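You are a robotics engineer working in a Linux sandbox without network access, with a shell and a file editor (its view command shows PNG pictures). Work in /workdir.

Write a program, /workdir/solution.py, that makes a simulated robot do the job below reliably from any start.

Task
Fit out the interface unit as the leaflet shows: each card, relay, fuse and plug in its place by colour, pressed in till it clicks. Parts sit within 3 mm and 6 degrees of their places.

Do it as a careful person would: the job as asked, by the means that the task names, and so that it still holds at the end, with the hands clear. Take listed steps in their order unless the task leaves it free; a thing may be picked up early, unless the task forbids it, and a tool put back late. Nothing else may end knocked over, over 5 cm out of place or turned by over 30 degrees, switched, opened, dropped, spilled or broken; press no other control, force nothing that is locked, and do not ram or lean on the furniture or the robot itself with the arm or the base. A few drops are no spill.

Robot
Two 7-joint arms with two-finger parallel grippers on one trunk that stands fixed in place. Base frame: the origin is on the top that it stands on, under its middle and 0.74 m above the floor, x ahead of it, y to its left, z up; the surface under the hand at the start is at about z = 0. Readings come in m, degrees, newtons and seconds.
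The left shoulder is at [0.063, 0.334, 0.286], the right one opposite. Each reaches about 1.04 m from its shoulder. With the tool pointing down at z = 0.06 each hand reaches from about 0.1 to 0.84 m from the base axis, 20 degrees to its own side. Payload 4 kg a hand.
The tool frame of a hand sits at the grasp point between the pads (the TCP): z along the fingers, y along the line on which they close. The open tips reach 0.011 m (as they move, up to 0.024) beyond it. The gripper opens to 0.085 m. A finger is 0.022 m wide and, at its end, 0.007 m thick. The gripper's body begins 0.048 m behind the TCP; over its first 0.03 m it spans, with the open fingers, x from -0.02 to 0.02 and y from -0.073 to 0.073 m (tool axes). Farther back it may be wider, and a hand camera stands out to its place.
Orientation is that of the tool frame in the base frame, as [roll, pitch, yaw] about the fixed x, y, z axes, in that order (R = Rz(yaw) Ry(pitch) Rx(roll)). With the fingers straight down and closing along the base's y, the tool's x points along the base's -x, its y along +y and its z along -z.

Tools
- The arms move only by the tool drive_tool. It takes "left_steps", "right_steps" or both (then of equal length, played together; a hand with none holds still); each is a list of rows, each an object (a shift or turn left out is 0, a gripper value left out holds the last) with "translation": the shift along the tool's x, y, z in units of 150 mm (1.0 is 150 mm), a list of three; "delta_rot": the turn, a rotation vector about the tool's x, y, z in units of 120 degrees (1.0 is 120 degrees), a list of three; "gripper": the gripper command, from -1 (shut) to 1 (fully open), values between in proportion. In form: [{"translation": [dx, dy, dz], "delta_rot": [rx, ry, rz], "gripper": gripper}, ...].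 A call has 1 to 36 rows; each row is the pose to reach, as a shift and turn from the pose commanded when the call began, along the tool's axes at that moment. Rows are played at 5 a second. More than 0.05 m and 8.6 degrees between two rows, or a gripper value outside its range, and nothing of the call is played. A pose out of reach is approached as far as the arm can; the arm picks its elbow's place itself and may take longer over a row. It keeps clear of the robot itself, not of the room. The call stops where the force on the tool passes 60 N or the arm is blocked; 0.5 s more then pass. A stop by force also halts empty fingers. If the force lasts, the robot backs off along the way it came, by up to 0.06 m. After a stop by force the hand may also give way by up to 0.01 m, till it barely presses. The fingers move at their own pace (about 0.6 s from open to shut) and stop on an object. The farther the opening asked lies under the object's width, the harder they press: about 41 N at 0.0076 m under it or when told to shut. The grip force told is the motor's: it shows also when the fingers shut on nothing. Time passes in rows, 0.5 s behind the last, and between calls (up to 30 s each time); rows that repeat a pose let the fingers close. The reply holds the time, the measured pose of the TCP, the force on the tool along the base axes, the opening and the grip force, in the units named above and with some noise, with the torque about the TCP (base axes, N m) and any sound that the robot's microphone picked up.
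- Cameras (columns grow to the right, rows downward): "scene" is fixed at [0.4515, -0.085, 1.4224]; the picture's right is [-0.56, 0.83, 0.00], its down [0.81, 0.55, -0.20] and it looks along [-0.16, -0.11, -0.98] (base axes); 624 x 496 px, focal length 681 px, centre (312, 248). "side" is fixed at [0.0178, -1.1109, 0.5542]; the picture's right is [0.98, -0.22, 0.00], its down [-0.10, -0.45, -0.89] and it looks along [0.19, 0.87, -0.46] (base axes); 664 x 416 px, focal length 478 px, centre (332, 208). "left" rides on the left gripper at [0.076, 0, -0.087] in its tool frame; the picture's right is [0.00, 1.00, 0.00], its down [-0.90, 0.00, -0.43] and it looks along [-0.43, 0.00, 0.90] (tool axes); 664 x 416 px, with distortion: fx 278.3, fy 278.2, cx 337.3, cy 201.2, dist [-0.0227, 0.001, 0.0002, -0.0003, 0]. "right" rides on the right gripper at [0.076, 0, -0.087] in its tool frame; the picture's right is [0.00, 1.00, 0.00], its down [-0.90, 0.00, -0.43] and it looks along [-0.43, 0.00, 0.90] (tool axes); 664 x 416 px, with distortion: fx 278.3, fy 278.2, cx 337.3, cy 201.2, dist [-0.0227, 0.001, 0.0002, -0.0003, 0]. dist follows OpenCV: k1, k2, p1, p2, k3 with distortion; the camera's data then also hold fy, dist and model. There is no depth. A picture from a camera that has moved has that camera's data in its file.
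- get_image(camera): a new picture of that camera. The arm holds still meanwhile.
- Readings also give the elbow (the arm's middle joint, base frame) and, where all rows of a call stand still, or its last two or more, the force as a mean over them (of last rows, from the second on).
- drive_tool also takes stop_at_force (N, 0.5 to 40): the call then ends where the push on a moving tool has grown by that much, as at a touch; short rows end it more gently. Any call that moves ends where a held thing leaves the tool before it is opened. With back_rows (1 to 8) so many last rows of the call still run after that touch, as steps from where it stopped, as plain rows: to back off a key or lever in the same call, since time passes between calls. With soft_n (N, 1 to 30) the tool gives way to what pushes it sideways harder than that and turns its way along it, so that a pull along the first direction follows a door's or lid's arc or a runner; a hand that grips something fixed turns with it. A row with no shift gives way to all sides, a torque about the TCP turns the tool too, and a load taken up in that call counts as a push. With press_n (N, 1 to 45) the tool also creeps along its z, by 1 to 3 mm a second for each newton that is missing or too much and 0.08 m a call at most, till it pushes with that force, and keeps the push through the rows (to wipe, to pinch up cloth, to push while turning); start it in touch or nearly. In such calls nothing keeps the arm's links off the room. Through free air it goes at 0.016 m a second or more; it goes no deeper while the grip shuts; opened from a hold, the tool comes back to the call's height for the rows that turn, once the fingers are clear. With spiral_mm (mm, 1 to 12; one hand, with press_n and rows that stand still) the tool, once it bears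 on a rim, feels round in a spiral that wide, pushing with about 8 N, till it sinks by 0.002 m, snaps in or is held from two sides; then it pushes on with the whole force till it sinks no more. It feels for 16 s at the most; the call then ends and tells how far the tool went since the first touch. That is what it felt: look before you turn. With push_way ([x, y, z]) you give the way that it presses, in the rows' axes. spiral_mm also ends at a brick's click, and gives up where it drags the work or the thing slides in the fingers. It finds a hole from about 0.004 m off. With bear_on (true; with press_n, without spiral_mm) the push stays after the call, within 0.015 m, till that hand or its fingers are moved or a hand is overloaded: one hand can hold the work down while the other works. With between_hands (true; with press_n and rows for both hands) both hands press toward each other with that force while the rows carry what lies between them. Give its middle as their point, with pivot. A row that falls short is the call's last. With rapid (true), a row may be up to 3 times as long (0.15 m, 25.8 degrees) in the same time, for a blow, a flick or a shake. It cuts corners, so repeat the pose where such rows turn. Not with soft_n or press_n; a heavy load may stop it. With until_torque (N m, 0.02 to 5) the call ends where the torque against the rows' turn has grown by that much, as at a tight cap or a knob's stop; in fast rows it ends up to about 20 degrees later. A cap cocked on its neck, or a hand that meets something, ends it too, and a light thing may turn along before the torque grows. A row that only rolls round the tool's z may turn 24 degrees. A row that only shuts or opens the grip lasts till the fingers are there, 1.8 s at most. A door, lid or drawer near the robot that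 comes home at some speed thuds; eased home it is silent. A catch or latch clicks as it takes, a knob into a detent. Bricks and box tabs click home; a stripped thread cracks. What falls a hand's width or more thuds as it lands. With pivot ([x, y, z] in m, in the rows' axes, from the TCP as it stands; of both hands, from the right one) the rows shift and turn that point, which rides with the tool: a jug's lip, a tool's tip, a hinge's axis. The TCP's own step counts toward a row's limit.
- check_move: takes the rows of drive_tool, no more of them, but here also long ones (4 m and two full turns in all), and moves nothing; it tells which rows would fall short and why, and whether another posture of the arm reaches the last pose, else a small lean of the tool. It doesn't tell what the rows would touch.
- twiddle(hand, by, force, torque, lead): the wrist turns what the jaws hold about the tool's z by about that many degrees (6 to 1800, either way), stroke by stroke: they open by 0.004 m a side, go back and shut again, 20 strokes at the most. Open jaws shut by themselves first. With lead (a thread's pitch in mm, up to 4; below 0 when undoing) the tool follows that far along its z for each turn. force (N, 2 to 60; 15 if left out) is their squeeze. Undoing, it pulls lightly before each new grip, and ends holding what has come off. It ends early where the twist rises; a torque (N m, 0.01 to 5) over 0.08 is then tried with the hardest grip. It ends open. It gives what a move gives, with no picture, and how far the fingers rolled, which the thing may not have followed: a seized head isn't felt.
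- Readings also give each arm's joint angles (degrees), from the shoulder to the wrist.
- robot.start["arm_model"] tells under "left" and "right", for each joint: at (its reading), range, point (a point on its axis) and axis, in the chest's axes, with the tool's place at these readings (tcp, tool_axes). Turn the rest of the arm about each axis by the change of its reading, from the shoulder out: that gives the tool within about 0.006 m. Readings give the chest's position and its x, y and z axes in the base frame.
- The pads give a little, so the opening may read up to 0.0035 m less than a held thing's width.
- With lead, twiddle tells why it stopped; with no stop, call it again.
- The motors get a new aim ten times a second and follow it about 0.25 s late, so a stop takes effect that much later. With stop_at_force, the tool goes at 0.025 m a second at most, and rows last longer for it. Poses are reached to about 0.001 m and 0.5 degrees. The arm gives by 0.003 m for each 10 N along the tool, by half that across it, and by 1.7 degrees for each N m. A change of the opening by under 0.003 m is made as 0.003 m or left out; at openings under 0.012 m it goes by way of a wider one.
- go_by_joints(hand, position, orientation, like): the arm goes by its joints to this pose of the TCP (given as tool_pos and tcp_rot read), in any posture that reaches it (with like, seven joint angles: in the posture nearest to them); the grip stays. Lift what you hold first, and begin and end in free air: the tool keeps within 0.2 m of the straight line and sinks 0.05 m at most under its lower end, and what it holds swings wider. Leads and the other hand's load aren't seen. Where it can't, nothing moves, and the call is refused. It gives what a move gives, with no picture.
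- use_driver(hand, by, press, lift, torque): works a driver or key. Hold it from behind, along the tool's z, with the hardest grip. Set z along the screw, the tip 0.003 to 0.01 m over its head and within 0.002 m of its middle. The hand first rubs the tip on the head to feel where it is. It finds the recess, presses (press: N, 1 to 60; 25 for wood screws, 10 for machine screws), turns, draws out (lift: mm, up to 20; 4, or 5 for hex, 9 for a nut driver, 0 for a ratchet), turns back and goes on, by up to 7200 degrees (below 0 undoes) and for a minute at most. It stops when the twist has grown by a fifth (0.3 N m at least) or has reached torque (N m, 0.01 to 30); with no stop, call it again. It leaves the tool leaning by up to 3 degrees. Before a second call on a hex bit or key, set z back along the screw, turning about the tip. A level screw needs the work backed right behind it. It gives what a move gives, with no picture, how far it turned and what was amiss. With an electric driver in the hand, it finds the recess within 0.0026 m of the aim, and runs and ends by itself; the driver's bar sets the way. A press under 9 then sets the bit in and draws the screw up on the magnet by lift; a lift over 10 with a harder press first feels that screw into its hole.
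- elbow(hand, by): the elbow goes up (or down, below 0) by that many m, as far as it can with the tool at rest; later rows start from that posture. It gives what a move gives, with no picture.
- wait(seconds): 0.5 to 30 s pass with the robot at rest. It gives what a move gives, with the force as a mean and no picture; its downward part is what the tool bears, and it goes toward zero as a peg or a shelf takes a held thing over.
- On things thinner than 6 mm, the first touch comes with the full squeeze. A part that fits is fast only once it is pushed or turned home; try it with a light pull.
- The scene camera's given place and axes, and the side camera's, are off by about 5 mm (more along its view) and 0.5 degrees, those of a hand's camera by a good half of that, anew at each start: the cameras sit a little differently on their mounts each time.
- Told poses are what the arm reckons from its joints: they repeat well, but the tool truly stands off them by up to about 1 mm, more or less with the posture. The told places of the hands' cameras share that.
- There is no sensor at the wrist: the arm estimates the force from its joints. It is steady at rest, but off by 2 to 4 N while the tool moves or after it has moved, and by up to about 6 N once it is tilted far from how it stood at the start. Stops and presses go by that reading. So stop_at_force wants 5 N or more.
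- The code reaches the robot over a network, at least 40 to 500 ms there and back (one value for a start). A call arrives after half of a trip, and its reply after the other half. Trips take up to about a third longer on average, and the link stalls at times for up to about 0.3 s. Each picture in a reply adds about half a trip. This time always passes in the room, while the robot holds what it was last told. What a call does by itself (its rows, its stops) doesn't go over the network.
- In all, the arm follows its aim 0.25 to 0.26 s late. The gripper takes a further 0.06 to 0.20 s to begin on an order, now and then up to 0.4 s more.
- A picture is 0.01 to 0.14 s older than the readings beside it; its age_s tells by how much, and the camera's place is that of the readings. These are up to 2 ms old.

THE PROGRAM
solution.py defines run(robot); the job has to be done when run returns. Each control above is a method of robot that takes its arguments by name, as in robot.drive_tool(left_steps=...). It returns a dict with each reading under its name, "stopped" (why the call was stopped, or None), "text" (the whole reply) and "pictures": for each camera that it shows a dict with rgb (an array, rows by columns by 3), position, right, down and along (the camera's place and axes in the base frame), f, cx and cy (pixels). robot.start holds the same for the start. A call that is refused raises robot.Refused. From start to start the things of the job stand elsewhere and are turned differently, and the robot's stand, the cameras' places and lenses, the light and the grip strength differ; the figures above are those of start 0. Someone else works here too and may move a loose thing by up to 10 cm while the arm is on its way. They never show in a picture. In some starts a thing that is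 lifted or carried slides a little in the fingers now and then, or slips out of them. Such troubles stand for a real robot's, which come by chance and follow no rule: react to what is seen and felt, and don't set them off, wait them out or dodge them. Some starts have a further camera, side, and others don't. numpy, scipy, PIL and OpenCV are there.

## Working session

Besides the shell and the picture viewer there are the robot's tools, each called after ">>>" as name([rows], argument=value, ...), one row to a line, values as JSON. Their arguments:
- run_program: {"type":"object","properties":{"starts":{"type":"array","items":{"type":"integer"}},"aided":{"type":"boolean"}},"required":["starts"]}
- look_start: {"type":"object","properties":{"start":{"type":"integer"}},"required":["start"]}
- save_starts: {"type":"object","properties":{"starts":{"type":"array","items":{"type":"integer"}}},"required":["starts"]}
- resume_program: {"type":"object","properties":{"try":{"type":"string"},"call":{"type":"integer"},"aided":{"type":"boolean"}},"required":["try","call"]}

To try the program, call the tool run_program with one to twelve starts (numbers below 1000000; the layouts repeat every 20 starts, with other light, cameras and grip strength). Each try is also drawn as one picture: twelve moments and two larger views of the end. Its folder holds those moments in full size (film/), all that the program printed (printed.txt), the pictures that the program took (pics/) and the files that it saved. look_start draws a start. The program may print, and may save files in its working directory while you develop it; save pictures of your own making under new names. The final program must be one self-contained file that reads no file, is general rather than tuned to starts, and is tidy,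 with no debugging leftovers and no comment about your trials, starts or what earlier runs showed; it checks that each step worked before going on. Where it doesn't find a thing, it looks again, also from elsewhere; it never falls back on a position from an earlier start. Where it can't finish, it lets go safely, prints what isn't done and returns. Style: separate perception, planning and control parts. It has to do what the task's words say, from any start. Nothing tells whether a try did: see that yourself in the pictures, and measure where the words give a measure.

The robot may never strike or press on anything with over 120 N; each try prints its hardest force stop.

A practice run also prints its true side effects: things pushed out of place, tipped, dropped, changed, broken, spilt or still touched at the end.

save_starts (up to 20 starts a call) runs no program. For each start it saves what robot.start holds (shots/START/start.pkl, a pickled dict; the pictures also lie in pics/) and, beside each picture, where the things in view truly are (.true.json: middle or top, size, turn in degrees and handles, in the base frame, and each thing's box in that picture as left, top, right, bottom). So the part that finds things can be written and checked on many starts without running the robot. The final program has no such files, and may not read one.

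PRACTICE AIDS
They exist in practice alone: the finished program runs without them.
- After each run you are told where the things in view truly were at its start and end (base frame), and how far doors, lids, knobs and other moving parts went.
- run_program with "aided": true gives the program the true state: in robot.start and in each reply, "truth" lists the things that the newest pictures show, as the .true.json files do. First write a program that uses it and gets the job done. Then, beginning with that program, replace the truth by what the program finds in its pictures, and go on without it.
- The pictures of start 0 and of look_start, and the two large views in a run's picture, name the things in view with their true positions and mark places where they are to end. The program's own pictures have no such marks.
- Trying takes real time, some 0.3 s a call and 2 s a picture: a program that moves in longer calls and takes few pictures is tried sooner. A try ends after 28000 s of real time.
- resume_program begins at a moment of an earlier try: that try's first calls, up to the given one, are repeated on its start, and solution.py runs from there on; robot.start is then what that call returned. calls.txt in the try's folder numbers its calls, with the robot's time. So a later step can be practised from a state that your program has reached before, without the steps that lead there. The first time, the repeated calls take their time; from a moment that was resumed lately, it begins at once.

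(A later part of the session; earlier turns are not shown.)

View /workdir/runs/016_start75/film.png

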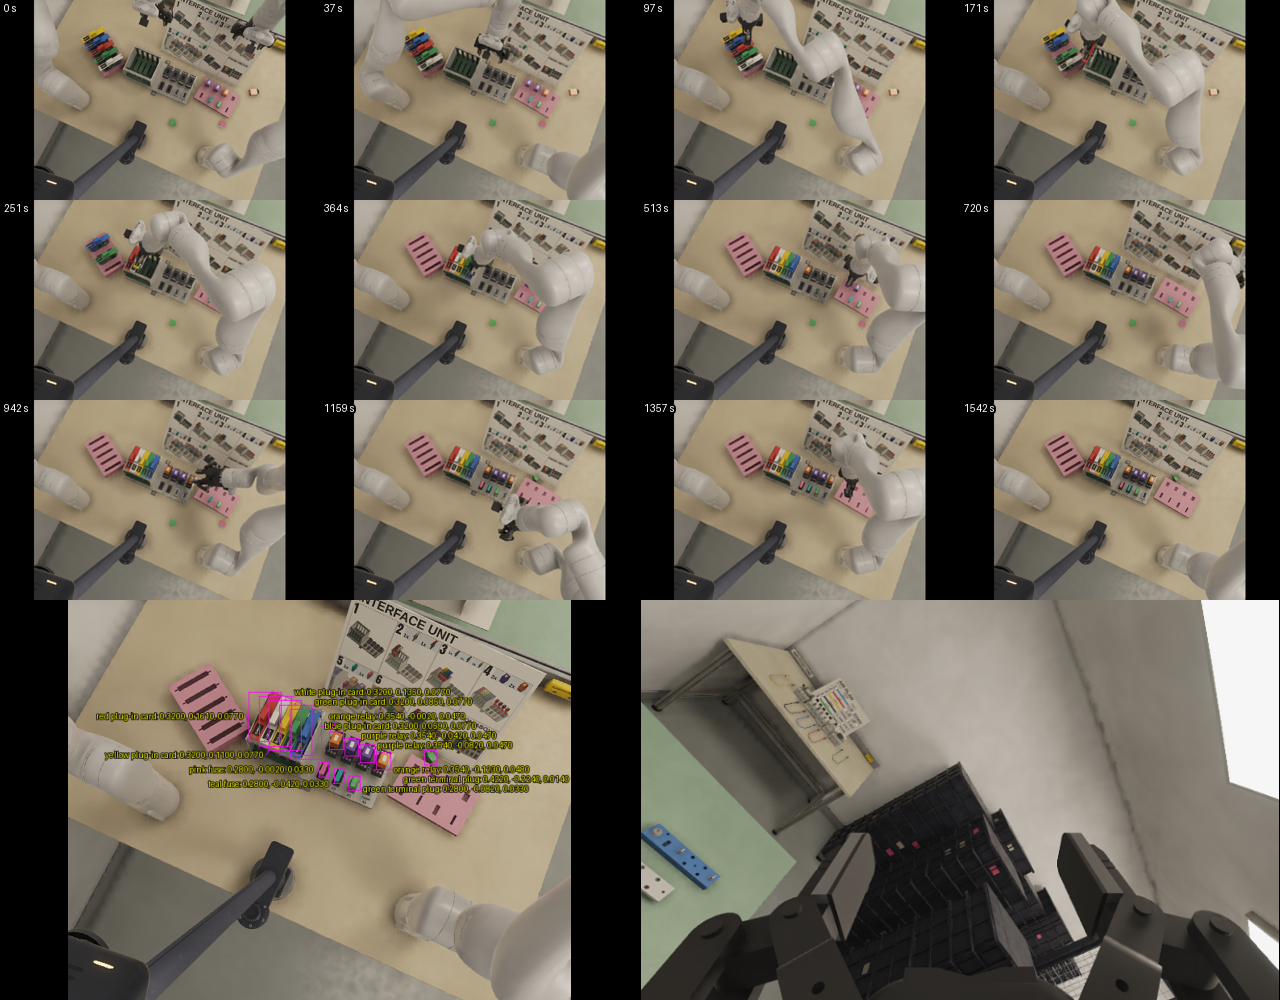

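```bash
cd /workdir; grep -e identify -e 'holder -' -e Setback -e '== socket' runs/016_start75/log.txt | sed -n 10,60p | cut -c8-140
```

```text
#83 == socket 2 yellow card  right  cost 2.2 grip 1.5 w 30 tilt 21/20 cam+0.3 [320.1 110.5] cpu 35
#100 == socket 3 green card  right  cost 1.4 grip 1.1 w 30 tilt 6/4 cam+0.1 [320.3  85.1] cpu 37
#116 == socket 4 blue card  right  cost 2.0 grip 1.5 w 30 tilt 15/15 cam+0.3 [320.4  59.7] cpu 38
#133 == socket 5 orange relay  right  cost 0.5 grip 0.1 w 28 tilt 0/0 cam+0.0 [354.8  -1.3] cpu 45
#140 >>> Setback: the orange relay has slipped out of the fingers.
#157 holder -97 ['purple relay', 'purple relay', 'orange relay', 'teal fuse', 'green plug']
#159 identify orange relay 1 [ 436.4 -419.8] ['0.86/0.97', '0.63/0.78', '0.48/0.97'] [-0.2 -1.3  0.5]
#161 identify orange relay 2 [ 436.4 -419.8] ['0.77/0.97', '0.58/0.78', '0.45/0.97'] [-0.3 -1.   0.5]
#163 identify pink fuse 1 [ 231.8 -337.1] ['0.64/0.96'] [-0.5 -1.6  0.2]
#166 identify pink fuse 2 [ 231.8 -337.1] ['0.59/0.93'] [-1.1 -1.5  0.2]
#168 identify green plug 1 [ 140.5 -121.6] ['0.79/0.99', '0.45/0.98', '0.38/0.95'] [-0.1 -0.6  0.5]
#170 identify green plug 2 [ 140.5 -121.6] ['0.71/0.99', '0.42/0.95', '0.36/0.96'] [-0.3 -0.7  0.5]
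#170 == socket 5 orange relay  right  cost 0.5 grip 0.1 w 28 tilt 0/0 cam-0.0 [354.8  -1.3] cpu 71
#185 == socket 6 purple relay  right  cost 0.3 grip 0.1 w 28 tilt 1/0 cam+0.0 [355.  -41.3] cpu 76
#199 == socket 7 purple relay  right  cost 0.3 grip 0.1 w 28 tilt 1/0 cam-0.0 [355.3 -81.3] cpu 90
#207 >>> Setback: the purple relay has slipped out of the fingers.
#227 holder -97 ['purple relay', 'teal fuse', 'green plug']
#229 identify orange relay 1 [ 439.4 -419.8] ['0.63/0.96', '0.36/0.96', '0.27/1.00'] [-0.3 -1.4  0.5]
#234 identify orange relay 2 [ 439.4 -419.8] ['0.72/0.97', '0.36/0.96'] [-0.4 -1.4  0.5]
#236 identify pink fuse 1 [ 231.8 -334.1] ['0.74/0.96'] [-0.5 -1.3  0.2]
#242 identify pink fuse 2 [ 231.8 -334.1] ['0.62/0.96'] [-0.6 -0.9  0.2]
#244 identify green plug 1 [ 140.5 -121.6] ['0.73/0.99', '0.34/0.98', '0.34/0.94'] [-0.5  0.1  0.5]
#247 identify green plug 2 [ 140.5 -121.6] ['0.72/0.99', '0.35/0.97', '0.32/0.94'] [-0.4  0.2  0.5]
#247 == socket 7 purple relay  left  cost 0.3 grip 0.1 w 28 tilt 1/0 cam+0.0 [355.3 -81.3] cpu 117
#262 == socket 8 orange relay loose right  cost 3.9 grip 2.0 w 28 tilt 35/54 cam-0.8 [ 355.5 -121.3] cpu 118
#275 >>> Setback: the fingers did not close properly on the orange relay.
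#297 holder -97 ['teal fuse', 'green plug']
#299 identify orange relay 1 [ 376.3 -405.2] ['0.83/0.97', '0.60/0.78', '0.48/0.97'] [-0.9 -1.   0.5]
#304 identify orange relay 2 [ 376.3 -405.2] ['0.71/0.97', '0.41/1.00', '0.52/0.78'] [-0.9 -0.8  0.5]
#306 identify pink fuse 2 [ 231.8 -334.1] ['0.57/0.85'] [-1.2 -0.8  0.2]
#308 identify green plug 1 [ 143.5 -121.6] ['0.70/0.99', '0.40/0.94', '0.34/0.97'] [-0.6 -0.1  0.5]
#311 identify green plug 2 [ 143.5 -121.6] ['0.72/0.99', '0.41/0.94', '0.39/0.97'] [-0.5  0.   0.5]
#311 == socket 8 orange relay loose left STAGED cost 4.5 grip 0.8 w 28 tilt 19/19 cam+0.3 [570.1 289. ] cpu 147
#327 == socket 8 orange relay loose right  cost 3.0 grip 1.7 w 28 tilt 49/40 cam-0.6 [ 355.5 -121.3] cpu 148
#349 == socket 9 pink fuse loose left STAGED cost 7.5 grip 2.3 w 30 tilt 2/2 cam+0.0 [ 202.8 -348.2] cpu 152
#367 == socket 9 pink fuse loose left  cost 5.3 grip 4.6 w 30 tilt 57/29 cam-0.5 [280.8  -1.8] cpu 154
#387 == socket 10 teal fuse  left  cost 0.4 grip 0.2 w 11 tilt 0/0 cam-0.0 [281.  -41.8] cpu 157
#402 == socket 11 green plug  left  cost 0.7 grip 0.5 w 15 tilt 0/0 cam-0.0 [281.3 -81.8] cpu 160
#419 == socket 12 green plug loose left STAGED cost 6.7 grip 1.6 w 27 tilt 9/9 cam+0.2 [ 182.6 -306.4] cpu 164
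#435 == socket 12 green plug loose left  cost 4.9 grip 3.6 w 27 tilt 54/34 cam-0.6 [ 281.5 -121.8] cpu 165
#445 >>> Setback: the left arm was stopped on its way: stopped (left hand): the held thing left the tool; the commanded pose is now t
#465 holder -97 []
#467 identify green plug 1 [ 429.2 -227.9] ['0.76/1.00', '0.43/0.92', '0.36/0.87'] [-0.9 -0.8  0.5]
#470 identify green plug 2 [ 429.2 -227.9] ['0.75/0.99', '0.41/0.92', '0.37/0.88'] [-1.1 -0.8  0.5]
#470 >>> Setback: no green plug can be reached.
#489 holder -97 []
#491 identify green plug 1 [ 426.2 -230.9] ['0.71/0.99', '0.32/0.91', '0.34/0.85'] [-0.8 -0.7  0.5]
#494 identify green plug 2 [ 426.2 -230.9] ['0.69/1.00', '0.30/0.90', '0.31/0.87'] [-1.  -0.7  0.5]
#494 >>> Setback: no green plug can be reached.
#513 holder -97 []
#515 identify green plug 1 [ 426.2 -230.9] ['0.78/0.99', '0.44/0.92', '0.36/0.87'] [-0.9 -0.7  0.5]
```

```bash
cd /workdir && wc -l dev/src/*.py dev/dbg.py && cat dev/src/00_head.py dev/src/10_models.py
```

```text
  198 dev/src/00_head.py
  179 dev/src/10_models.py
   81 dev/src/20_view.py
  106 dev/src/21_colour.py
  109 dev/src/22_fit.py
  178 dev/src/23_find.py
  141 dev/src/30_kin.py
   33 dev/src/32_look.py
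  142 dev/src/33_grip.py
  121 dev/src/40_arm.py
  154 dev/src/41_crew.py
  198 dev/src/50_job.py
   82 dev/dbg.py
 1722 total
"""Fit out the interface unit as its leaflet shows.

The program surveys the bench with the hand cameras, calibrates them on the unit, reads the leaflet and then fits
the cards, relays, fuses and plugs in the leaflet's order. Each part is found by fitting a box model to pictures,
taken with a grip that is clear both where it lies and where it goes, and pressed in until it clicks.

Lengths are in millimetres and angles in degrees; a pose is a 4 x 4 matrix in the base frame.
"""
import heapq
import itertools
from collections import Counter
from dataclasses import dataclass, field
from functools import cached_property, lru_cache

import cv2
import numpy as np
from scipy.optimize import least_squares, linear_sum_assignment
from scipy.spatial.transform import Rotation

# ======================================================================================================================
# Geometry
# ======================================================================================================================

UP = np.array([0.0, 0.0, 1.0])


def pose_of(rotation=np.eye(3), position=(0, 0, 0)):
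    rotation, position = np.asarray(rotation, float), np.asarray(position, float)
    pose = np.zeros(np.broadcast_shapes(rotation.shape[:-2], position.shape[:-1]) + (4, 4))
    pose[..., :3, :3], pose[..., :3, 3], pose[..., 3, 3] = rotation, position, 1
    return pose


def shift(x=0.0, y=0.0, z=0.0):
    return pose_of(position=(x, y, z))


def turn(axis, degrees):
    angles = np.asarray(degrees, float)
    matrices = Rotation.from_euler(axis, angles.reshape(-1, 1), degrees=True).as_matrix()
    return pose_of(matrices.reshape(angles.shape + (3, 3)))


def flat_pose(x, y, yaw):
    return shift(x, y) @ turn("z", yaw)


def heading(pose):
    return np.degrees(np.arctan2(pose[1, 0], pose[0, 0]))


def swivelled(pose, angles):
    """The pose turned about the vertical through its origin, once for each angle."""
    return shift(*pose[:3, 3]) @ turn("z", angles) @ pose_of(pose[:3, :3])


def twist(vector):
    """The pose of a small motion, given as a shift and a rotation vector."""
    return pose_of(Rotation.from_rotvec(vector[3:], degrees=True).as_matrix(), vector[:3])


def twist_of(pose):
    return np.r_[pose[:3, 3], Rotation.from_matrix(pose[:3, :3]).as_rotvec(degrees=True)]


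def inverse(pose):
    back = np.swapaxes(pose[..., :3, :3], -1, -2)
    return pose_of(back, -(back @ pose[..., :3, 3:])[..., 0])


def apply(pose, points):
    return np.asarray(points, float) @ pose[:3, :3].T + pose[:3, 3]


def raised(pose, height):
    return shift(z=height) @ pose


def unit(vectors):
    return vectors / (np.linalg.norm(vectors, axis=-1, keepdims=True) + 1e-12)


def difference(a, b):
    """Distance and angle between two poses."""
    step = twist_of(inverse(a) @ b)
    return np.linalg.norm(step[:3]), np.linalg.norm(step[3:])


def ramp(values, low, high):
    return np.clip((values - low) / (high - low), 0, 1)


class Solids:
    """A set of boxes, each with a pose, half sizes and a radius by which it is rounded out."""

    def __init__(self, poses=(), half=(), radius=0.0):
        self.poses = np.asarray(poses, float).reshape(-1, 4, 4)
        self.half = np.asarray(half, float).reshape(-1, 3)
        self.radius = np.broadcast_to(np.asarray(radius, float), len(self.half))

    def __add__(self, other):
        return Solids(np.r_[self.poses, other.poses], np.r_[self.half, other.half], np.r_[self.radius, other.radius])

    def __len__(self):
        return len(self.half)

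    def __getitem__(self, index):
        return Solids(self.poses[index], self.half[index], self.radius[index])

    def at(self, pose):
        return Solids(pose @ self.poses, self.half, self.radius)

    def grown(self, margin):
        return Solids(self.poses, self.half, self.radius + margin)

    def near(self, point, distance):
        local = ((point - self.poses[:, :3, 3])[:, None] @ self.poses[:, :3, :3])[:, 0]
        return self[np.linalg.norm(local - np.clip(local, -self.half, self.half), axis=1) < distance + self.radius]

    def corners(self):
        signs = np.array(list(itertools.product((-1, 1), repeat=3)))
        local = signs * (self.half + self.radius[:, None])[:, None]
        return local @ np.swapaxes(self.poses[:, :3, :3], 1, 2) + self.poses[:, None, :3, 3]

    def surface(self):
        """Points spread over all faces, with their normals, the area each stands for and the box it belongs to."""
        face = np.array(list(itertools.product(np.linspace(-0.8, 0.8, 5), np.linspace(-0.8, 0.8, 5), (-1, 1))))
        local = np.concatenate([np.roll(face, turns, axis=1) for turns in range(3)])
        outward, axes = np.trunc(local), np.swapaxes(self.poses[:, :3, :3], 1, 2)
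        points = (local * self.half[:, None]) @ axes + self.poses[:, None, :3, 3]
        areas = np.where(outward == 0, 0.4 * self.half[:, None], 1).prod(-1)
        return points.reshape(-1, 3), (outward @ axes).reshape(-1, 3), areas.ravel(), np.arange(areas.size) // len(local)

    def hide(self, eye, points):
        """For each point, whether a box lies between it and the eye."""
        if not len(self):
            return np.zeros(len(points), bool)
        rotations = self.poses[:, :3, :3]
        start = ((eye - self.poses[:, :3, 3])[:, None] @ rotations)
        way = (points - eye)[None] @ rotations
        way[np.abs(way) < 1e-9] = 1e-9
        half = (self.half + self.radius[:, None] - 0.15)[:, None]
        first, second = (-half - start) / way, (half - start) / way
        enter, leave = np.minimum(first, second).max(-1), np.maximum(first, second).min(-1)
        return ((enter < leave) & (enter < 1) & (leave > 0)).any(0)

    def gaps(self, poses, body, cap=40.0):
        """Least distance to a body for each row of poses (rows x boxes of the body), capped, by separating axes."""
        result = np.full(len(poses), cap)
        if not len(self) or not len(poses):
            return result
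        centres = poses[..., :3, 3].reshape(-1, 3)
        local = (centres[None] - self.poses[:, None, :3, 3]) @ self.poses[:, :3, :3]
        outside = local - np.clip(local, -self.half[:, None], self.half[:, None])
        size = np.tile(np.linalg.norm(body.half, axis=1) + body.radius, len(poses))
        own, other = np.nonzero(np.linalg.norm(outside, axis=-1) - size - self.radius[:, None] < cap)
        row, box = np.divmod(other, len(body))
        axes = np.swapaxes(poses[row, box, :3, :3], 1, 2) @ self.poses[own, :3, :3]
        crossed = np.cross(np.eye(3)[None, :, None], axes[:, None]).reshape(-1, 9, 3)
        tests = unit(np.concatenate([np.broadcast_to(np.eye(3), axes.shape), axes, crossed,
                                     outside[own, other][:, None]], axis=1))
        apart = (np.abs(tests @ local[own, other][..., None]) - np.abs(tests) @ self.half[own][..., None]
                 - np.abs(tests @ np.swapaxes(axes, 1, 2)) @ body.half[box][..., None])[..., 0]
        apart[np.linalg.norm(tests, axis=-1) < 0.5] = -np.inf
        np.minimum.at(result, row, apart.max(1) - self.radius[own] - body.radius[box])
        return result


def box(xs, ys, zs, radius=0.0):
    """A box from its extents; a single number stands for a size that is centred on zero."""
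    limits = np.array([(-e / 2, e / 2) if np.isscalar(e) else sorted(e) for e in (xs, ys, zs)], float)
    return Solids(shift(*limits.mean(1)), np.diff(limits, axis=1)[:, 0] / 2, radius)


def joined(solids):
    return sum(solids, Solids())


def box_edges(solids):
    pairs = [(a, a | bit) for a in range(8) for bit in (1, 2, 4) if not a & bit]
    return solids.corners()[:, pairs].reshape(-1, 2, 3)


def outline(points):
    points = np.asarray(points, float)
    return np.stack([points, np.roll(points, -1, axis=0)], axis=1)


def rectangle(x, y, z, width, length):
    return outline([(x + a * width / 2, y + b * length / 2, z) for a, b in ((-1, -1), (1, -1), (1, 1), (-1, 1))])


def ring(x, y, z, radius, sides=6):
    angles = np.arange(sides) * 2 * np.pi / sides
    reach = radius / np.cos(np.pi / sides)
    return outline(np.c_[x + reach * np.cos(angles), y + reach * np.sin(angles), np.full(sides, z)])


# ======================================================================================================================
# Models of the hardware. Seen from the front of a thing, x runs to the right, y to the back and z up.
# ======================================================================================================================

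HALF_TURNS = turn("z", [0, 180])


class Shape:
    """What a thing looks like: its boxes with the finish of each, and the lines along which pictures show edges."""

    def __init__(self, boxes, edges):
        self.solids = joined(solid for solid, _ in boxes)
        self.finishes = [finish for _, finish in boxes]
        self.edges = np.concatenate(edges)


class Kind(Shape):
    """A kind of part. Its origin is under the middle of its foot, and "paint" stands for the colour of each part.

    holds: for each axis along which the fingers may close, the box that the pads can take
    foot: how deep it goes into its socket
    entry: how far above its seat it first meets the unit, if that is not at the socket
    lift: how far it is raised before it is carried off
    lie: how far it is tipped when it lies on a wide side
    """

    def __init__(self, name, boxes, marks, holds, foot, entry=None, lift=70.0, lie=90.0, symmetric=True):
        super().__init__(boxes, [box_edges(solid) for solid, _ in boxes] + marks)
        self.name, self.holds, self.foot, self.entry, self.lift = name, holds, foot, entry or foot, lift
        self.turns = HALF_TURNS if symmetric else HALF_TURNS[:1]
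        self.height = self.solids.corners()[..., 2].max()
        self.middle = np.array([0, 0, self.height / 2])
        self.lyings = [self.resting(turn("y", lie) @ flip) for flip in HALF_TURNS]
        self.rests = self.lyings[:1] + [self.resting(turn("x", a)) for a in (0, 90, 180)] if symmetric else self.lyings

    def alike(self, a, b):
        """Whether two poses show the part turned about the same way."""
        return any(difference(a @ flip, b)[1] < 25 for flip in self.turns)

    def resting(self, rotation):
        """The pose in which the part, turned so, rests on the bench with its middle over the origin."""
        pose = rotation @ shift(*-self.middle)
        return raised(pose, -self.solids.at(pose).corners()[..., 2].min())


RELAY = Kind("relay", [(box(12, 18, (0, 8)), "dark"), (box(21, 28, (8, 12)), "dark"), (box(21, 28, (12, 44)), "paint")],
             [rectangle(0, 0, 44, 9, 14)], foot=8,
             holds={0: box(21, 28, (8, 44)), 1: box(21, 28, (8, 44)), 2: box(12, 18, (0, 44))})
FUSE = Kind("fuse", [(box(4, 24, (0, 10)), "grey"), (box(9, 29, (10, 29)), "paint"), (box(11, 30, (29, 32)), "paint")],
            [], foot=10, lie=87, holds={0: box(11, 30, (10, 32)), 1: box(9, 30, (10, 32)), 2: box(4, 24, (0, 32))})
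PLUG = Kind("plug", [(box(8, 24, (0, 9)), "paint"), (box(15, 27, (9, 28)), "paint")],
            [ring(0, 5 * i, 28.5, 1.9, 4) for i in range(-2, 3)], foot=9,
            holds={0: box(15, 27, (9, 28)), 1: box(15, 27, (9, 28)), 2: box(8, 24, (0, 28))})
CARD = Kind("card", [(box(6, (-22, 34), (0, 8)), None), (box(10, (-28, 40), (8, 18)), None),
                     (box(1.6, 100, (11, 98)), "green"), (box(24, 120, (98, 100.5)), "paint"),
                     (box(18, (-48, -18), (100.5, 101.1)), "dark"), (box(14, 30, (100.5, 120.5)), "paint")],
            [ring(0, y, 101, 2.6) for y in (-55, 55)], foot=8, entry=83, lift=140, lie=85.5, symmetric=False,
            holds={1: box(14, 30, (100.5, 120.5))})

# The sockets of the unit in the order of the leaflet: the kind each takes and the pose of a part that sits home in it.
CAGE_X, CAGE_TOP, CAGE_PITCH = -92.0, 110.0, 25.4
ROW_X, RELAY_Y, FUSE_Y = (20, 60, 100, 140), 34.0, -40.0
SOCKETS = ([(CARD, shift(CAGE_X + CAGE_PITCH * i, 0, 16)) for i in range(-2, 3)]
           + [(RELAY, shift(x, RELAY_Y, 24)) for x in ROW_X]
           + [(FUSE, shift(x, FUSE_Y, 16)) for x in ROW_X[:2]]
           + [(PLUG, shift(x, FUSE_Y, 17)) for x in ROW_X[2:]])
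COLOURS = {CARD: ("red", "white", "yellow", "green", "blue"), RELAY: ("orange", "orange", "purple", "purple"),
           FUSE: ("pink", "teal"), PLUG: ("green", "green")}


def make_unit():
    boxes = [(box(324, 148, (0, 10)), "grey"), (box((CAGE_X - 66, CAGE_X + 66), 120, (10, 24)), "dark")]
    edges = [rectangle(0, 0, 10, 324, 148)]
    for i, x in enumerate(ROW_X):
        boxes += [(box((x - 14, x + 14), (RELAY_Y - 32, RELAY_Y + 32), (16, 32)), "dark"),
                  (box((x - 10, x + 10), (FUSE_Y - 19, FUSE_Y + 19), (10, 26)), "dark" if i < 2 else None)]
        edges += [rectangle(x, RELAY_Y, 32, 27.9, 63.8), rectangle(x, RELAY_Y, 32, 12.7, 18.7),
                  rectangle(x, FUSE_Y, 26, 19.8, 37.7), rectangle(x, FUSE_Y, 26, 4.5 if i < 2 else 8.5, 24.5)]
        edges += [ring(x + dx, RELAY_Y + dy, 33, 2.8) for dx in (-8, 0, 8) for dy in (-25, 25)]
    for side in (-1, 1):
        rail = box((CAGE_X - 66, CAGE_X + 66), (54.5 * side, 64 * side), (98, CAGE_TOP))
        boxes += [(box((CAGE_X + 66 * side, CAGE_X + 68.5 * side), 132, (10, CAGE_TOP)), None), (rail, "grey")]
        boxes += [(box(8.8, (47 * side, 54 * side), (24, 108)).at(shift(seat[0, 3])), "dark") for _, seat in SOCKETS[:5]]
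        edges.append(box_edges(rail))
    return Shape(boxes, edges + [rectangle(seat[0, 3], 6, 24, 6.6, 56.6) for _, seat in SOCKETS[:5]])


UNIT = make_unit()
UNIT_BULK = (box(324, 148, (0, 10)) + box(22, 190, (0, 8)) + box((CAGE_X - 69, CAGE_X + 69), 132, (0, CAGE_TOP))
             + box((6, 160), (RELAY_Y - 32, RELAY_Y + 32), (0, 33)) + box((10, 150), (FUSE_Y - 19, FUSE_Y + 19), (0, 26)))

# The holder for the small parts, with the pose of a part that stands in each pocket.
HOLDER_TOP = 16.0
POCKETS = [(kind, shift(x, y, HOLDER_TOP - kind.foot))
           for y, kinds in ((32, [RELAY] * 4), (-32, [PLUG, FUSE] * 2)) for x, kind in zip((-69, -23, 23, 69), kinds)]
HOLDER = Shape([(box(190, 120, (0, HOLDER_TOP)), "paint")],
               [box_edges(box(190, 120, (0, HOLDER_TOP)))]
               + [rectangle(*seat[:2, 3], HOLDER_TOP, *(2 * kind.solids.half[0, :2] + 2)) for kind, seat in POCKETS])

# The rack for the cards, with the pose of a card in each slot.
SLOTS = [shift(40 * i, 0, 6) for i in range(-2, 3)]
RACK_BULK = box(200, 120, (0, 40))


def rack_with_cards(slots):
    boxes = [(CARD.solids[i].at(slot), finish) for slot in slots for i, finish in ((2, None), (3, "paint"))]
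    return Shape([(RACK_BULK, None if len(slots) > 3 else "rose")] + boxes,
                 [box_edges(RACK_BULK)] + [box_edges(CARD.solids[3].at(slot)) for slot in slots])


# The leaflet on its stand, with the origin under the middle of its lower edge. On the sheet, y runs up the page.
SHEET = turn("x", 60.5)
PLAN = SHEET @ shift(151.5, 68)   # the drawing of the finished unit from above
PLAN_SCALE = 0.279
LEAFLET = Shape([(box(xs, ys, (-1, 0)).at(SHEET), finish) for xs, ys, finish in (
                    ((0, 210), (0, 36), "grey"), ((106, 197), (47, 89), "ink"), ((10, 50), (58, 95), "ink"),
                    ((55, 210), (96, 125), "grey"), ((-210, 0), (0, 130), "grey"))]
                + [(box(420, (-30, -6), (-1, 0)), "bench")]
                + [(box((215 * side, 240 * side), (-30, 40), (-1, 0)), "bench") for side in (-1, 1)],
                [apply(SHEET, rectangle(0, 148.5, 0.2, 420, 297)),
                 apply(PLAN, rectangle(0, 0, 0.2, 324 * PLAN_SCALE, 148 * PLAN_SCALE))]
                + [apply(SHEET, [[(x, 10, 0.2), (x, 287, 0.2)]]) for x in range(-200, 201, 100)])
LEAFLET_BULK = box(424, (-3, 302), (-60, 2)).at(SHEET) + box(424, (60, 196), (0, 100)) + box(424, (130, 196), (0, 250))

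# The bench as seen from the unit, which is bolted to its middle: its top, the wall at its left and the rail at its back.
BENCH_TOP = box(4000, 4000, (-100, 0))
BENCH_AREA = ((-590, 590), (-400, 370))
BENCH_BORDERS = box((-1200, -610), 3000, (0, 1500)) + box(3000, (380, 800), (0, 300))

# Room that is kept free while the things on the bench have not been located.
ROOM_FOR_SMALL_PARTS = box(4000, 4000, (0, 55))
ROOM_FOR_ANYTHING = box(4000, 4000, (0, 135)) + box(4000, (0, 310), (-300, 0)).at(shift(0, 60) @ SHEET)

# The robot's own fixed parts: the two shoulder columns and the mast between them, behind which no arm may reach.
ROBOT_BULK = (joined(box(0, (y, y), (0, 290), 52).at(shift(60)) for y in (-330, 330))
              + joined(box(70, 70, (0, 50), 2).at(turn("z", yaw)) + box(96, 40, (0, 50), 2).at(turn("z", 2 * yaw))
                       for yaw in (0, 45))
              + box((-115, 78), 56, (50, 112)) + box((-600, 0), 0, (0, 1100), 24).at(shift(z=100) @ turn("y", -13.5)))

CAMERA_MOUNT = pose_of(np.array([[0, 1, 0], [-0.903, 0, -0.4297], [-0.4297, 0, 0.903]]).T, (76.4, 0, -87))
PAD_WIDTH, PAD_LENGTH, FULL_OPENING = 22.0, 38.0, 85.0


def finger_tip(opening):
    """How far the finger tips reach beyond the TCP; they swing on links as they open."""
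    return 24 - 57 + np.sqrt(57 ** 2 - (opening / 2 - 6) ** 2)


def fingers(opening, closed_to=None):
    """Pads and finger backs, swept from one opening to a narrower one."""
    inner = opening if closed_to is None else closed_to
    near, far = finger_tip(opening) - PAD_LENGTH, finger_tip(inner)
    return joined(box(PAD_WIDTH, (side * inner / 2, side * (opening / 2 + 7)), (near, far))
                  + box(16, (side * (inner / 2 + 7), side * (opening / 2 + 14)), (near, far - 6)) for side in (-1, 1))


def finger_links(opening):
    """The palm, and the bars between the hinges of both fingers."""

    def bar(start, end, width):
        (y, z), (dy, dz) = np.add(start, end) / 2, np.subtract(end, start)
        return box(width - 6, 6, np.hypot(dy, dz) + 6, 3.5).at(shift(0, y, z) @ turn("x", np.degrees(np.arctan2(-dy, dz))))

    half, level = opening / 2, finger_tip(opening) - 47
    inner, outer, wide = (half + 6, level), (half + 22, level), 56 + half / 3
    knuckle = wide, level - np.sqrt(56 ** 2 - (wide - outer[0]) ** 2)
    bars = bar(inner, outer, 28) + bar(outer, knuckle, 26) + bar(inner, (13, -83), 39) + bar(knuckle, (31, -88), 22)
    return joined(bars.at(flip) for flip in HALF_TURNS) + box(40, 78, (-105, -48))


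HAND_BODY = (box(50, 50, (-186, -117), 14) + box((-59, -35), 38, (-126, -84)) + box((35, 86), 96, (-180, -130))
             + box(28, 28, (-28, 0)).at(CAMERA_MOUNT) + box(0, 0, (-310, -200), 46))


def hand_bulk(opening, closed_to=None):
    """Everything from the wrist on, with more room kept around the parts that are farther from the finger tips."""
    return fingers(opening, closed_to) + finger_links(opening).grown(1.5) + HAND_BODY.grown(4)
```

```bash
cd /workdir && cat dev/src/20_view.py dev/src/21_colour.py dev/src/22_fit.py
```

```text
# ======================================================================================================================
# Perception: pictures
# ======================================================================================================================


def camera_pose(picture):
    axes = np.array([picture["right"], picture["down"], picture["along"]], float).T
    return pose_of(Rotation.from_matrix(axes).as_matrix(), 1000 * np.array(picture["position"], float))


@dataclass(eq=False)
class Camera:
    """What is learnt about a hand camera: its lens, how it truly sits on its mount, and its colour cast."""
    focal: np.ndarray
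    centre: np.ndarray
    distortion: np.ndarray
    size: np.ndarray
    correction: np.ndarray = field(default_factory=lambda: np.eye(4))
    gains: np.ndarray = field(default_factory=lambda: np.ones(3))

    @classmethod
    def of(cls, picture):
        return cls(np.array([picture["f"], picture.get("fy", picture["f"])]),
                   np.array([picture["cx"], picture["cy"]]) - 0.5, np.array(picture.get("dist", np.zeros(5))),
                   np.array(picture["rgb"].shape[1::-1]))

    def pixels(self, points):
        """Where points given in the camera's frame show; those far outside the picture are kept outside."""
        x, y = np.moveaxis(np.clip(points[..., :2] / np.maximum(points[..., 2:], 1e-3), -2, 2), -1, 0)
        k1, k2, p1, p2, k3 = self.distortion
        r2 = x * x + y * y
        stretch = 1 + r2 * (k1 + r2 * (k2 + r2 * k3))
        return self.centre + self.focal * np.stack([x * stretch + 2 * p1 * x * y + p2 * (r2 + 2 * x * x),
                                                    y * stretch + 2 * p2 * x * y + p1 * (r2 + 2 * y * y)], axis=-1)

    def frames(self, pixels, border=0):
        return ((pixels >= border) & (pixels <= self.size - 1 - border)).all(-1)


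@dataclass(eq=False)
class View:
    """A picture from a hand camera, with the hand as it stood."""
    camera: Camera
    image: np.ndarray
    told_pose: np.ndarray
    tool: np.ndarray
    opening: float
    likenesses: dict = field(default_factory=dict)

    @property
    def pose(self):
        return self.told_pose @ self.camera.correction

    @property
    def eye(self):
        return self.pose[:3, 3]

    @cached_property
    def hand(self):
        return (fingers(self.opening) + finger_links(self.opening)).at(self.tool)

    @cached_property
    def colours(self):
        """Hue, saturation and brightness of each pixel, with the colour cast and the exposure taken out."""
        smooth = cv2.GaussianBlur(self.image, (0, 0), 0.6) * self.camera.gains.astype(np.float32)
        hue, saturation, brightness = cv2.split(cv2.cvtColor(smooth, cv2.COLOR_RGB2HSV))
        return hue, saturation, brightness / np.percentile(brightness[::4, ::4], 75)

    def pixels(self, points):
        return self.camera.pixels(apply(inverse(self.pose), points))

    def sample(self, image, pixels, smooth=cv2.INTER_LINEAR):
        return cv2.remap(image, pixels.astype(np.float32), None, smooth)

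    def sees(self, points, blockers=Solids(), border=3):
        """For each point, whether it is in the picture and hidden neither by the hand nor by the blockers."""
        seen = self.camera.frames(self.pixels(points), border)
        seen[seen] = ~(self.hand.grown(1.5) + blockers).hide(self.eye, points[seen])
        return seen


# ======================================================================================================================
# Perception: colours, and searching for a shape by them
# ======================================================================================================================

BENCH_TINT = np.array([0.05, 0.0, -0.11])   # log of the bench top's red, green and blue over its green, in white light
# The hue of each paint, and the saturation from which on a pixel is clearly not the bench or something grey.
PAINTS = {"red": (2, 0.4), "orange": (27, 0.45), "yellow": (51, 0.45), "green": (134, 0.18), "teal": (183, 0.2),
          "blue": (218, 0.35), "purple": (263, 0.2), "pink": (331, 0.36), "rose": (336, 0.16)}


def balance_camera(view):
    """Takes the camera's colour cast from the commonest tint on the bench."""
    spots = np.array([(x, y, 0.0) for x in range(0, 440, 5) for y in range(-450, 450, 5)])
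    samples = view.sample(view.image, view.pixels(spots[view.sees(spots, ROBOT_BULK)])[None])[0]
    logs = np.log(samples[samples.max(1) < max(250, np.percentile(samples.max(1), 20))] + 1)
    tints = (logs - logs[:, 1:2])[logs[:, 1] > np.median(logs[:, 1]) - 0.3]
    crowds = [np.sum(np.linalg.norm(tints - tint, axis=1) < 0.04) for tint in tints[::20]]
    nearby = np.linalg.norm(tints - tints[::20][np.argmax(crowds)], axis=1) < 0.05
    view.camera.gains = np.exp(BENCH_TINT - tints[nearby].mean(0))


def likeness(view, finish):
    """For each pixel, how much it looks like the finish (or like any one of a tuple of them), from 0 to 1."""
    if finish not in view.likenesses:
        hue, saturation, brightness = view.colours
        if isinstance(finish, tuple):
            values = np.max([likeness(view, one) for one in finish], axis=0)
        elif finish == "dark":
            values = ramp(brightness, 0.65, 0.48) * ramp(saturation, 0.45, 0.3)
        elif finish == "ink":
            values = np.maximum(ramp(brightness, 0.8, 0.65), ramp(saturation, 0.2, 0.3))
        elif finish in ("grey", "white"):
            values = ramp(saturation, 0.105, 0.07) * ramp(brightness, *((0.5, 0.62) if finish == "grey" else (0.85, 1.0)))
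        elif finish == "bench":
            values = ramp(np.abs(hue - 42), 25, 15) * ramp(saturation, 0.07, 0.105) * ramp(saturation, 0.3, 0.22)
        else:
            middle, least = PAINTS[finish]
            values = ramp(np.abs((hue - middle + 180) % 360 - 180), 21, 12) * ramp(saturation, 0.7 * least, least)
        view.likenesses[finish] = values.astype(np.float32)
    return view.likenesses[finish]


def agreement(views, shape, pose, paint, blockers=Solids()):
    """The share of the shape's visible surface that has the colours it should have."""
    points, normals, areas, boxes = shape.solids.at(pose).surface()
    matching = total = 0.0
    for view in views:
        weights = areas * ramp((unit(view.eye - points) * normals).sum(1), 0.2, 1)
        weights[weights > 0] *= view.sees(points[weights > 0], blockers + shape.solids.at(pose))
        for i, finish in enumerate(shape.finishes):
            if finish:
                values = view.sample(likeness(view, paint if finish == "paint" else finish), view.pixels(points)[None])[0]
                matching, total = matching + values @ (weights * (boxes == i)), total + weights @ (boxes == i)
    return matching / (total + 1.0)


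def silhouette(solids, eye, level, origin, cell, size):
    """The boxes as the eye sees them on a level plane: for each cell the index of the nearest box, or -1."""
    corners = solids.corners()
    cells = (eye + (corners - eye) * (level - eye[2]) / (corners[..., 2:] - eye[2]))[..., :2] - origin
    image = np.zeros((size, size), np.uint8)
    order = np.lexsort((-np.linalg.norm(solids.poses[:, :3, 3] - eye, axis=1), corners[..., 2].max(1).round()))
    for i in order:
        cv2.fillConvexPoly(image, cv2.convexHull((cells[i] * 16 / cell).astype(np.int32)), int(i) + 1, shift=4)
    return image.astype(int) - 1


def search(views, shape, poses, radius, level, cell, blockers=Solids(), paint=None):
    """Slides a shape over the views, as they show a level plane, up to the radius from each of the poses.

    Returns the best match for each pose, best first, with the area (square mm) whose colours speak for it less the
    area that speaks against it.
    """
    finishes = [paint if finish == "paint" else finish for finish in shape.finishes]
    corners = np.concatenate([shape.solids.at(pose).corners().reshape(-1, 3) for pose in poses])
    centre = (corners.min(0) + corners.max(0))[:2] / 2
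    half = int(1.2 * np.abs(corners[:, :2] - centre).max() / cell) + 6
    slack = np.ceil(np.broadcast_to(radius, 2) / cell).astype(int)
    axes = [centre[i] + cell * np.arange(-half - slack[i], half + slack[i] + 1) for i in range(2)]
    spots = np.stack([*np.meshgrid(*axes), np.full((len(axes[1]), len(axes[0])), level)], axis=-1)
    scores = np.zeros((len(poses), 2 * slack[1] + 1, 2 * slack[0] + 1), np.float32)
    for view in views:
        seen = view.sees(spots.reshape(-1, 3), blockers).reshape(spots.shape[:2]).astype(np.float32)
        pixels = view.pixels(spots)
        maps = {finish: view.sample(likeness(view, finish), pixels) * seen for finish in set(finishes) - {None}}
        for score, pose in zip(scores, poses):
            drawn = silhouette(shape.solids.at(pose), view.eye, level, centre - half * cell, cell, 2 * half + 1)
            for finish, values in maps.items():
                mask = np.array([own == finish for own in finishes] + [False], np.float32)[drawn]
                score += cv2.matchTemplate(2 * values - seen, mask, cv2.TM_CCORR)
            if paint:
                covered = (drawn >= 0).astype(np.float32)
                rim = cv2.dilate(covered, np.ones((9, 9))) - covered
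                score -= cv2.matchTemplate(maps[paint], rim, cv2.TM_CCORR)
    offsets = [(np.unravel_index(score.argmax(), score.shape)[::-1] - slack) * cell for score in scores]
    return sorted(((score.max() * cell ** 2 / len(views), shift(*offset) @ pose)
                   for score, offset, pose in zip(scores, offsets, poses)), key=lambda match: -match[0])


def search_widely(views, shape, pose, radius, swivel, level, **options):
    """A wide search for a large shape, and finer ones from there, where the shape's perspective is right."""
    pose = search(views, shape, swivelled(pose, np.arange(-swivel, swivel + 1, 5)), radius, level, 5, **options)[0][1]
    pose = search(views, shape, swivelled(pose, np.arange(-8, 9, 2)), 50, level, 3, **options)[0][1]
    return search(views, shape, swivelled(pose, np.arange(-2, 2.1, 0.5)), 6, level, 2, **options)[0][1]


# ======================================================================================================================
# Perception: fitting a model to the edges in pictures
# ======================================================================================================================

MOUNT_SPREAD = np.array([2, 2, 2, 0.2, 0.2, 0.2])


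@dataclass
class Fit:
    """A fitted pose, with three shares that tell how far to trust it."""
    pose: np.ndarray
    seen: float = 0.0        # of the model's edges, those in view
    support: float = 0.0     # of the edges in view, those that showed
    agreement: float = 0.0   # of the surface in view, what has the right colour

    @property
    def merit(self):
        return self.support * self.agreement


def edge_samples(view, shape, pose, blockers):
    """Points along the edges that should show in the view, their normals in the picture, and their share of all."""
    ends = apply(pose, shape.edges)
    spans = np.diff(view.pixels(ends), axis=1)[:, 0]
    counts = np.clip(np.linalg.norm(spans, axis=1) / 3, 0, 40).round().astype(int)
    edge = np.repeat(np.arange(len(ends)), counts)
    along = (np.arange(len(edge)) - (np.cumsum(counts) - counts)[edge] + 0.75) / (counts[edge] + 0.5)
    points = ends[edge, 0] + (ends[edge, 1] - ends[edge, 0]) * along[:, None]
    facing = ~shape.solids.at(pose).hide(view.eye, points)
    points, edge = points[facing], edge[facing]
    seen = view.sees(points, blockers, 6)
    return points[seen], unit(spans[edge[seen]]) @ [[0, 1], [-1, 0]], seen.sum() / max(len(seen), 1)


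def nearest_edges(view, pixels, normals, reach):
    """How far along its normal each pixel is from an edge in the picture, and how distinct that edge is (0 to 1)."""
    steps = np.arange(-reach - 1, reach + 1.01, 0.5)
    lines = pixels[:, None] + normals[:, None] * steps[:, None]
    tangents = (normals @ [[0, 1], [-1, 0]])[:, None]
    profiles = np.mean([view.sample(view.image, lines + side * tangents, cv2.INTER_CUBIC) for side in (-1, 0, 1)], 0)
    slopes = np.linalg.norm(profiles[:, 2:] - profiles[:, :-2], axis=-1) / np.sqrt(3)
    before, here, after, steps = slopes[:, :-2], slopes[:, 1:-1], slopes[:, 2:], steps[2:-2]
    merits = ((here >= before) & (here > after) & (here > 2.5)) * np.sqrt(here) * np.exp(-1.4 * (steps / reach) ** 2)
    best = np.arange(len(pixels)), merits.argmax(1)
    offsets = steps[best[1]] + 0.25 * (before - after)[best] / np.minimum((before - 2 * here + after)[best], -1e-6)
    return offsets, ramp(here[best], 2, 10) * (merits[best] > 0)


def fit_edges(views, shape, pose, frame, spread, paint=None, blockers=Solids(), reaches=(4, 2.5, 1.5)):
    """Moves a shape, along and about the axes of the frame by about the spread, until its edges lie on those seen."""
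    spread = np.asarray(spread, float)
    free = np.flatnonzero(spread)
    state, result = np.zeros(6), Fit(pose)

    def place(values):
        return frame @ twist(values) @ inverse(frame) @ pose

    for reach in reaches:
        current, targets, shares = place(state), [], []
        for view in views:
            points, normals, share = edge_samples(view, shape, current, blockers)
            shares.append(share)
            if len(points):
                offsets, weights = nearest_edges(view, view.pixels(points), normals, reach)
                goals = (view.pixels(points) * normals).sum(1) + offsets
                targets.append((view, apply(inverse(current), points), normals, goals, weights))
        if not targets:
            break

        def errors(values):
            moved = place(values)
            return np.concatenate([(view.pixels(apply(moved, points)) * normals).sum(1) - goals
                                   for view, points, normals, goals, _ in targets])

        start, weights = errors(state), np.concatenate([target[-1] for target in targets])
        slopes = np.array([errors(state + 0.01 * np.eye(6)[i]) - start for i in free]).T / 0.01
        prior, step = np.diag(spread[free] ** -2.0), np.zeros(len(free))
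        for scale in reach * np.array([0.8, 0.6, 0.4, 0.3, 0.3, 0.3]):
            weighted = slopes.T * weights / (1 + ((start + slopes @ step) / scale) ** 2) ** 2
            step = np.linalg.solve(weighted @ slopes + prior, -weighted @ start - prior @ state[free])
        state[free] += step
        support = np.mean(weights * np.exp(-((start + slopes @ step) / 0.7) ** 2))
        result = Fit(place(state), max(shares), support)
    result.agreement = agreement(views, shape, result.pose, paint, blockers)
    return result


def fit_upright(views, shape, pose, slide, swivel, rise=0.0, lean=0.0, **options):
    """Fits a shape that rests on something level: it may slide and swivel by about so much, and perhaps rise and lean."""
    return fit_edges(views, shape, pose, shift(*pose[:3, 3]), (slide, slide, rise, lean, lean, swivel), **options)


def calibrate(views, fits):
    """Corrects the mount of the views' camera so that its fits of the unit agree on one level pose, and returns that."""
    camera, points = views[0].camera, UNIT.edges.reshape(-1, 3)
    seen = [points[view.sees(apply(fit.pose, points))] for view, fit in zip(views, fits)]
    targets = [view.pixels(apply(fit.pose, own))[::6] for view, fit, own in zip(views, fits, seen)]

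    def errors(values):
        camera.correction = twist(values[3:])
        return np.concatenate([(view.pixels(apply(flat_pose(*values[:3]), own[::6])) - target).ravel()
                               for view, own, target in zip(views, seen, targets)] + [values[3:] / MOUNT_SPREAD])

    first = fits[0].pose
    values = least_squares(errors, np.r_[first[:2, 3], heading(first), np.zeros(6)], loss="soft_l1").x
    misfit = np.sqrt(np.mean(errors(values)[:-6] ** 2))
    return flat_pose(*values[:3]), misfit
```

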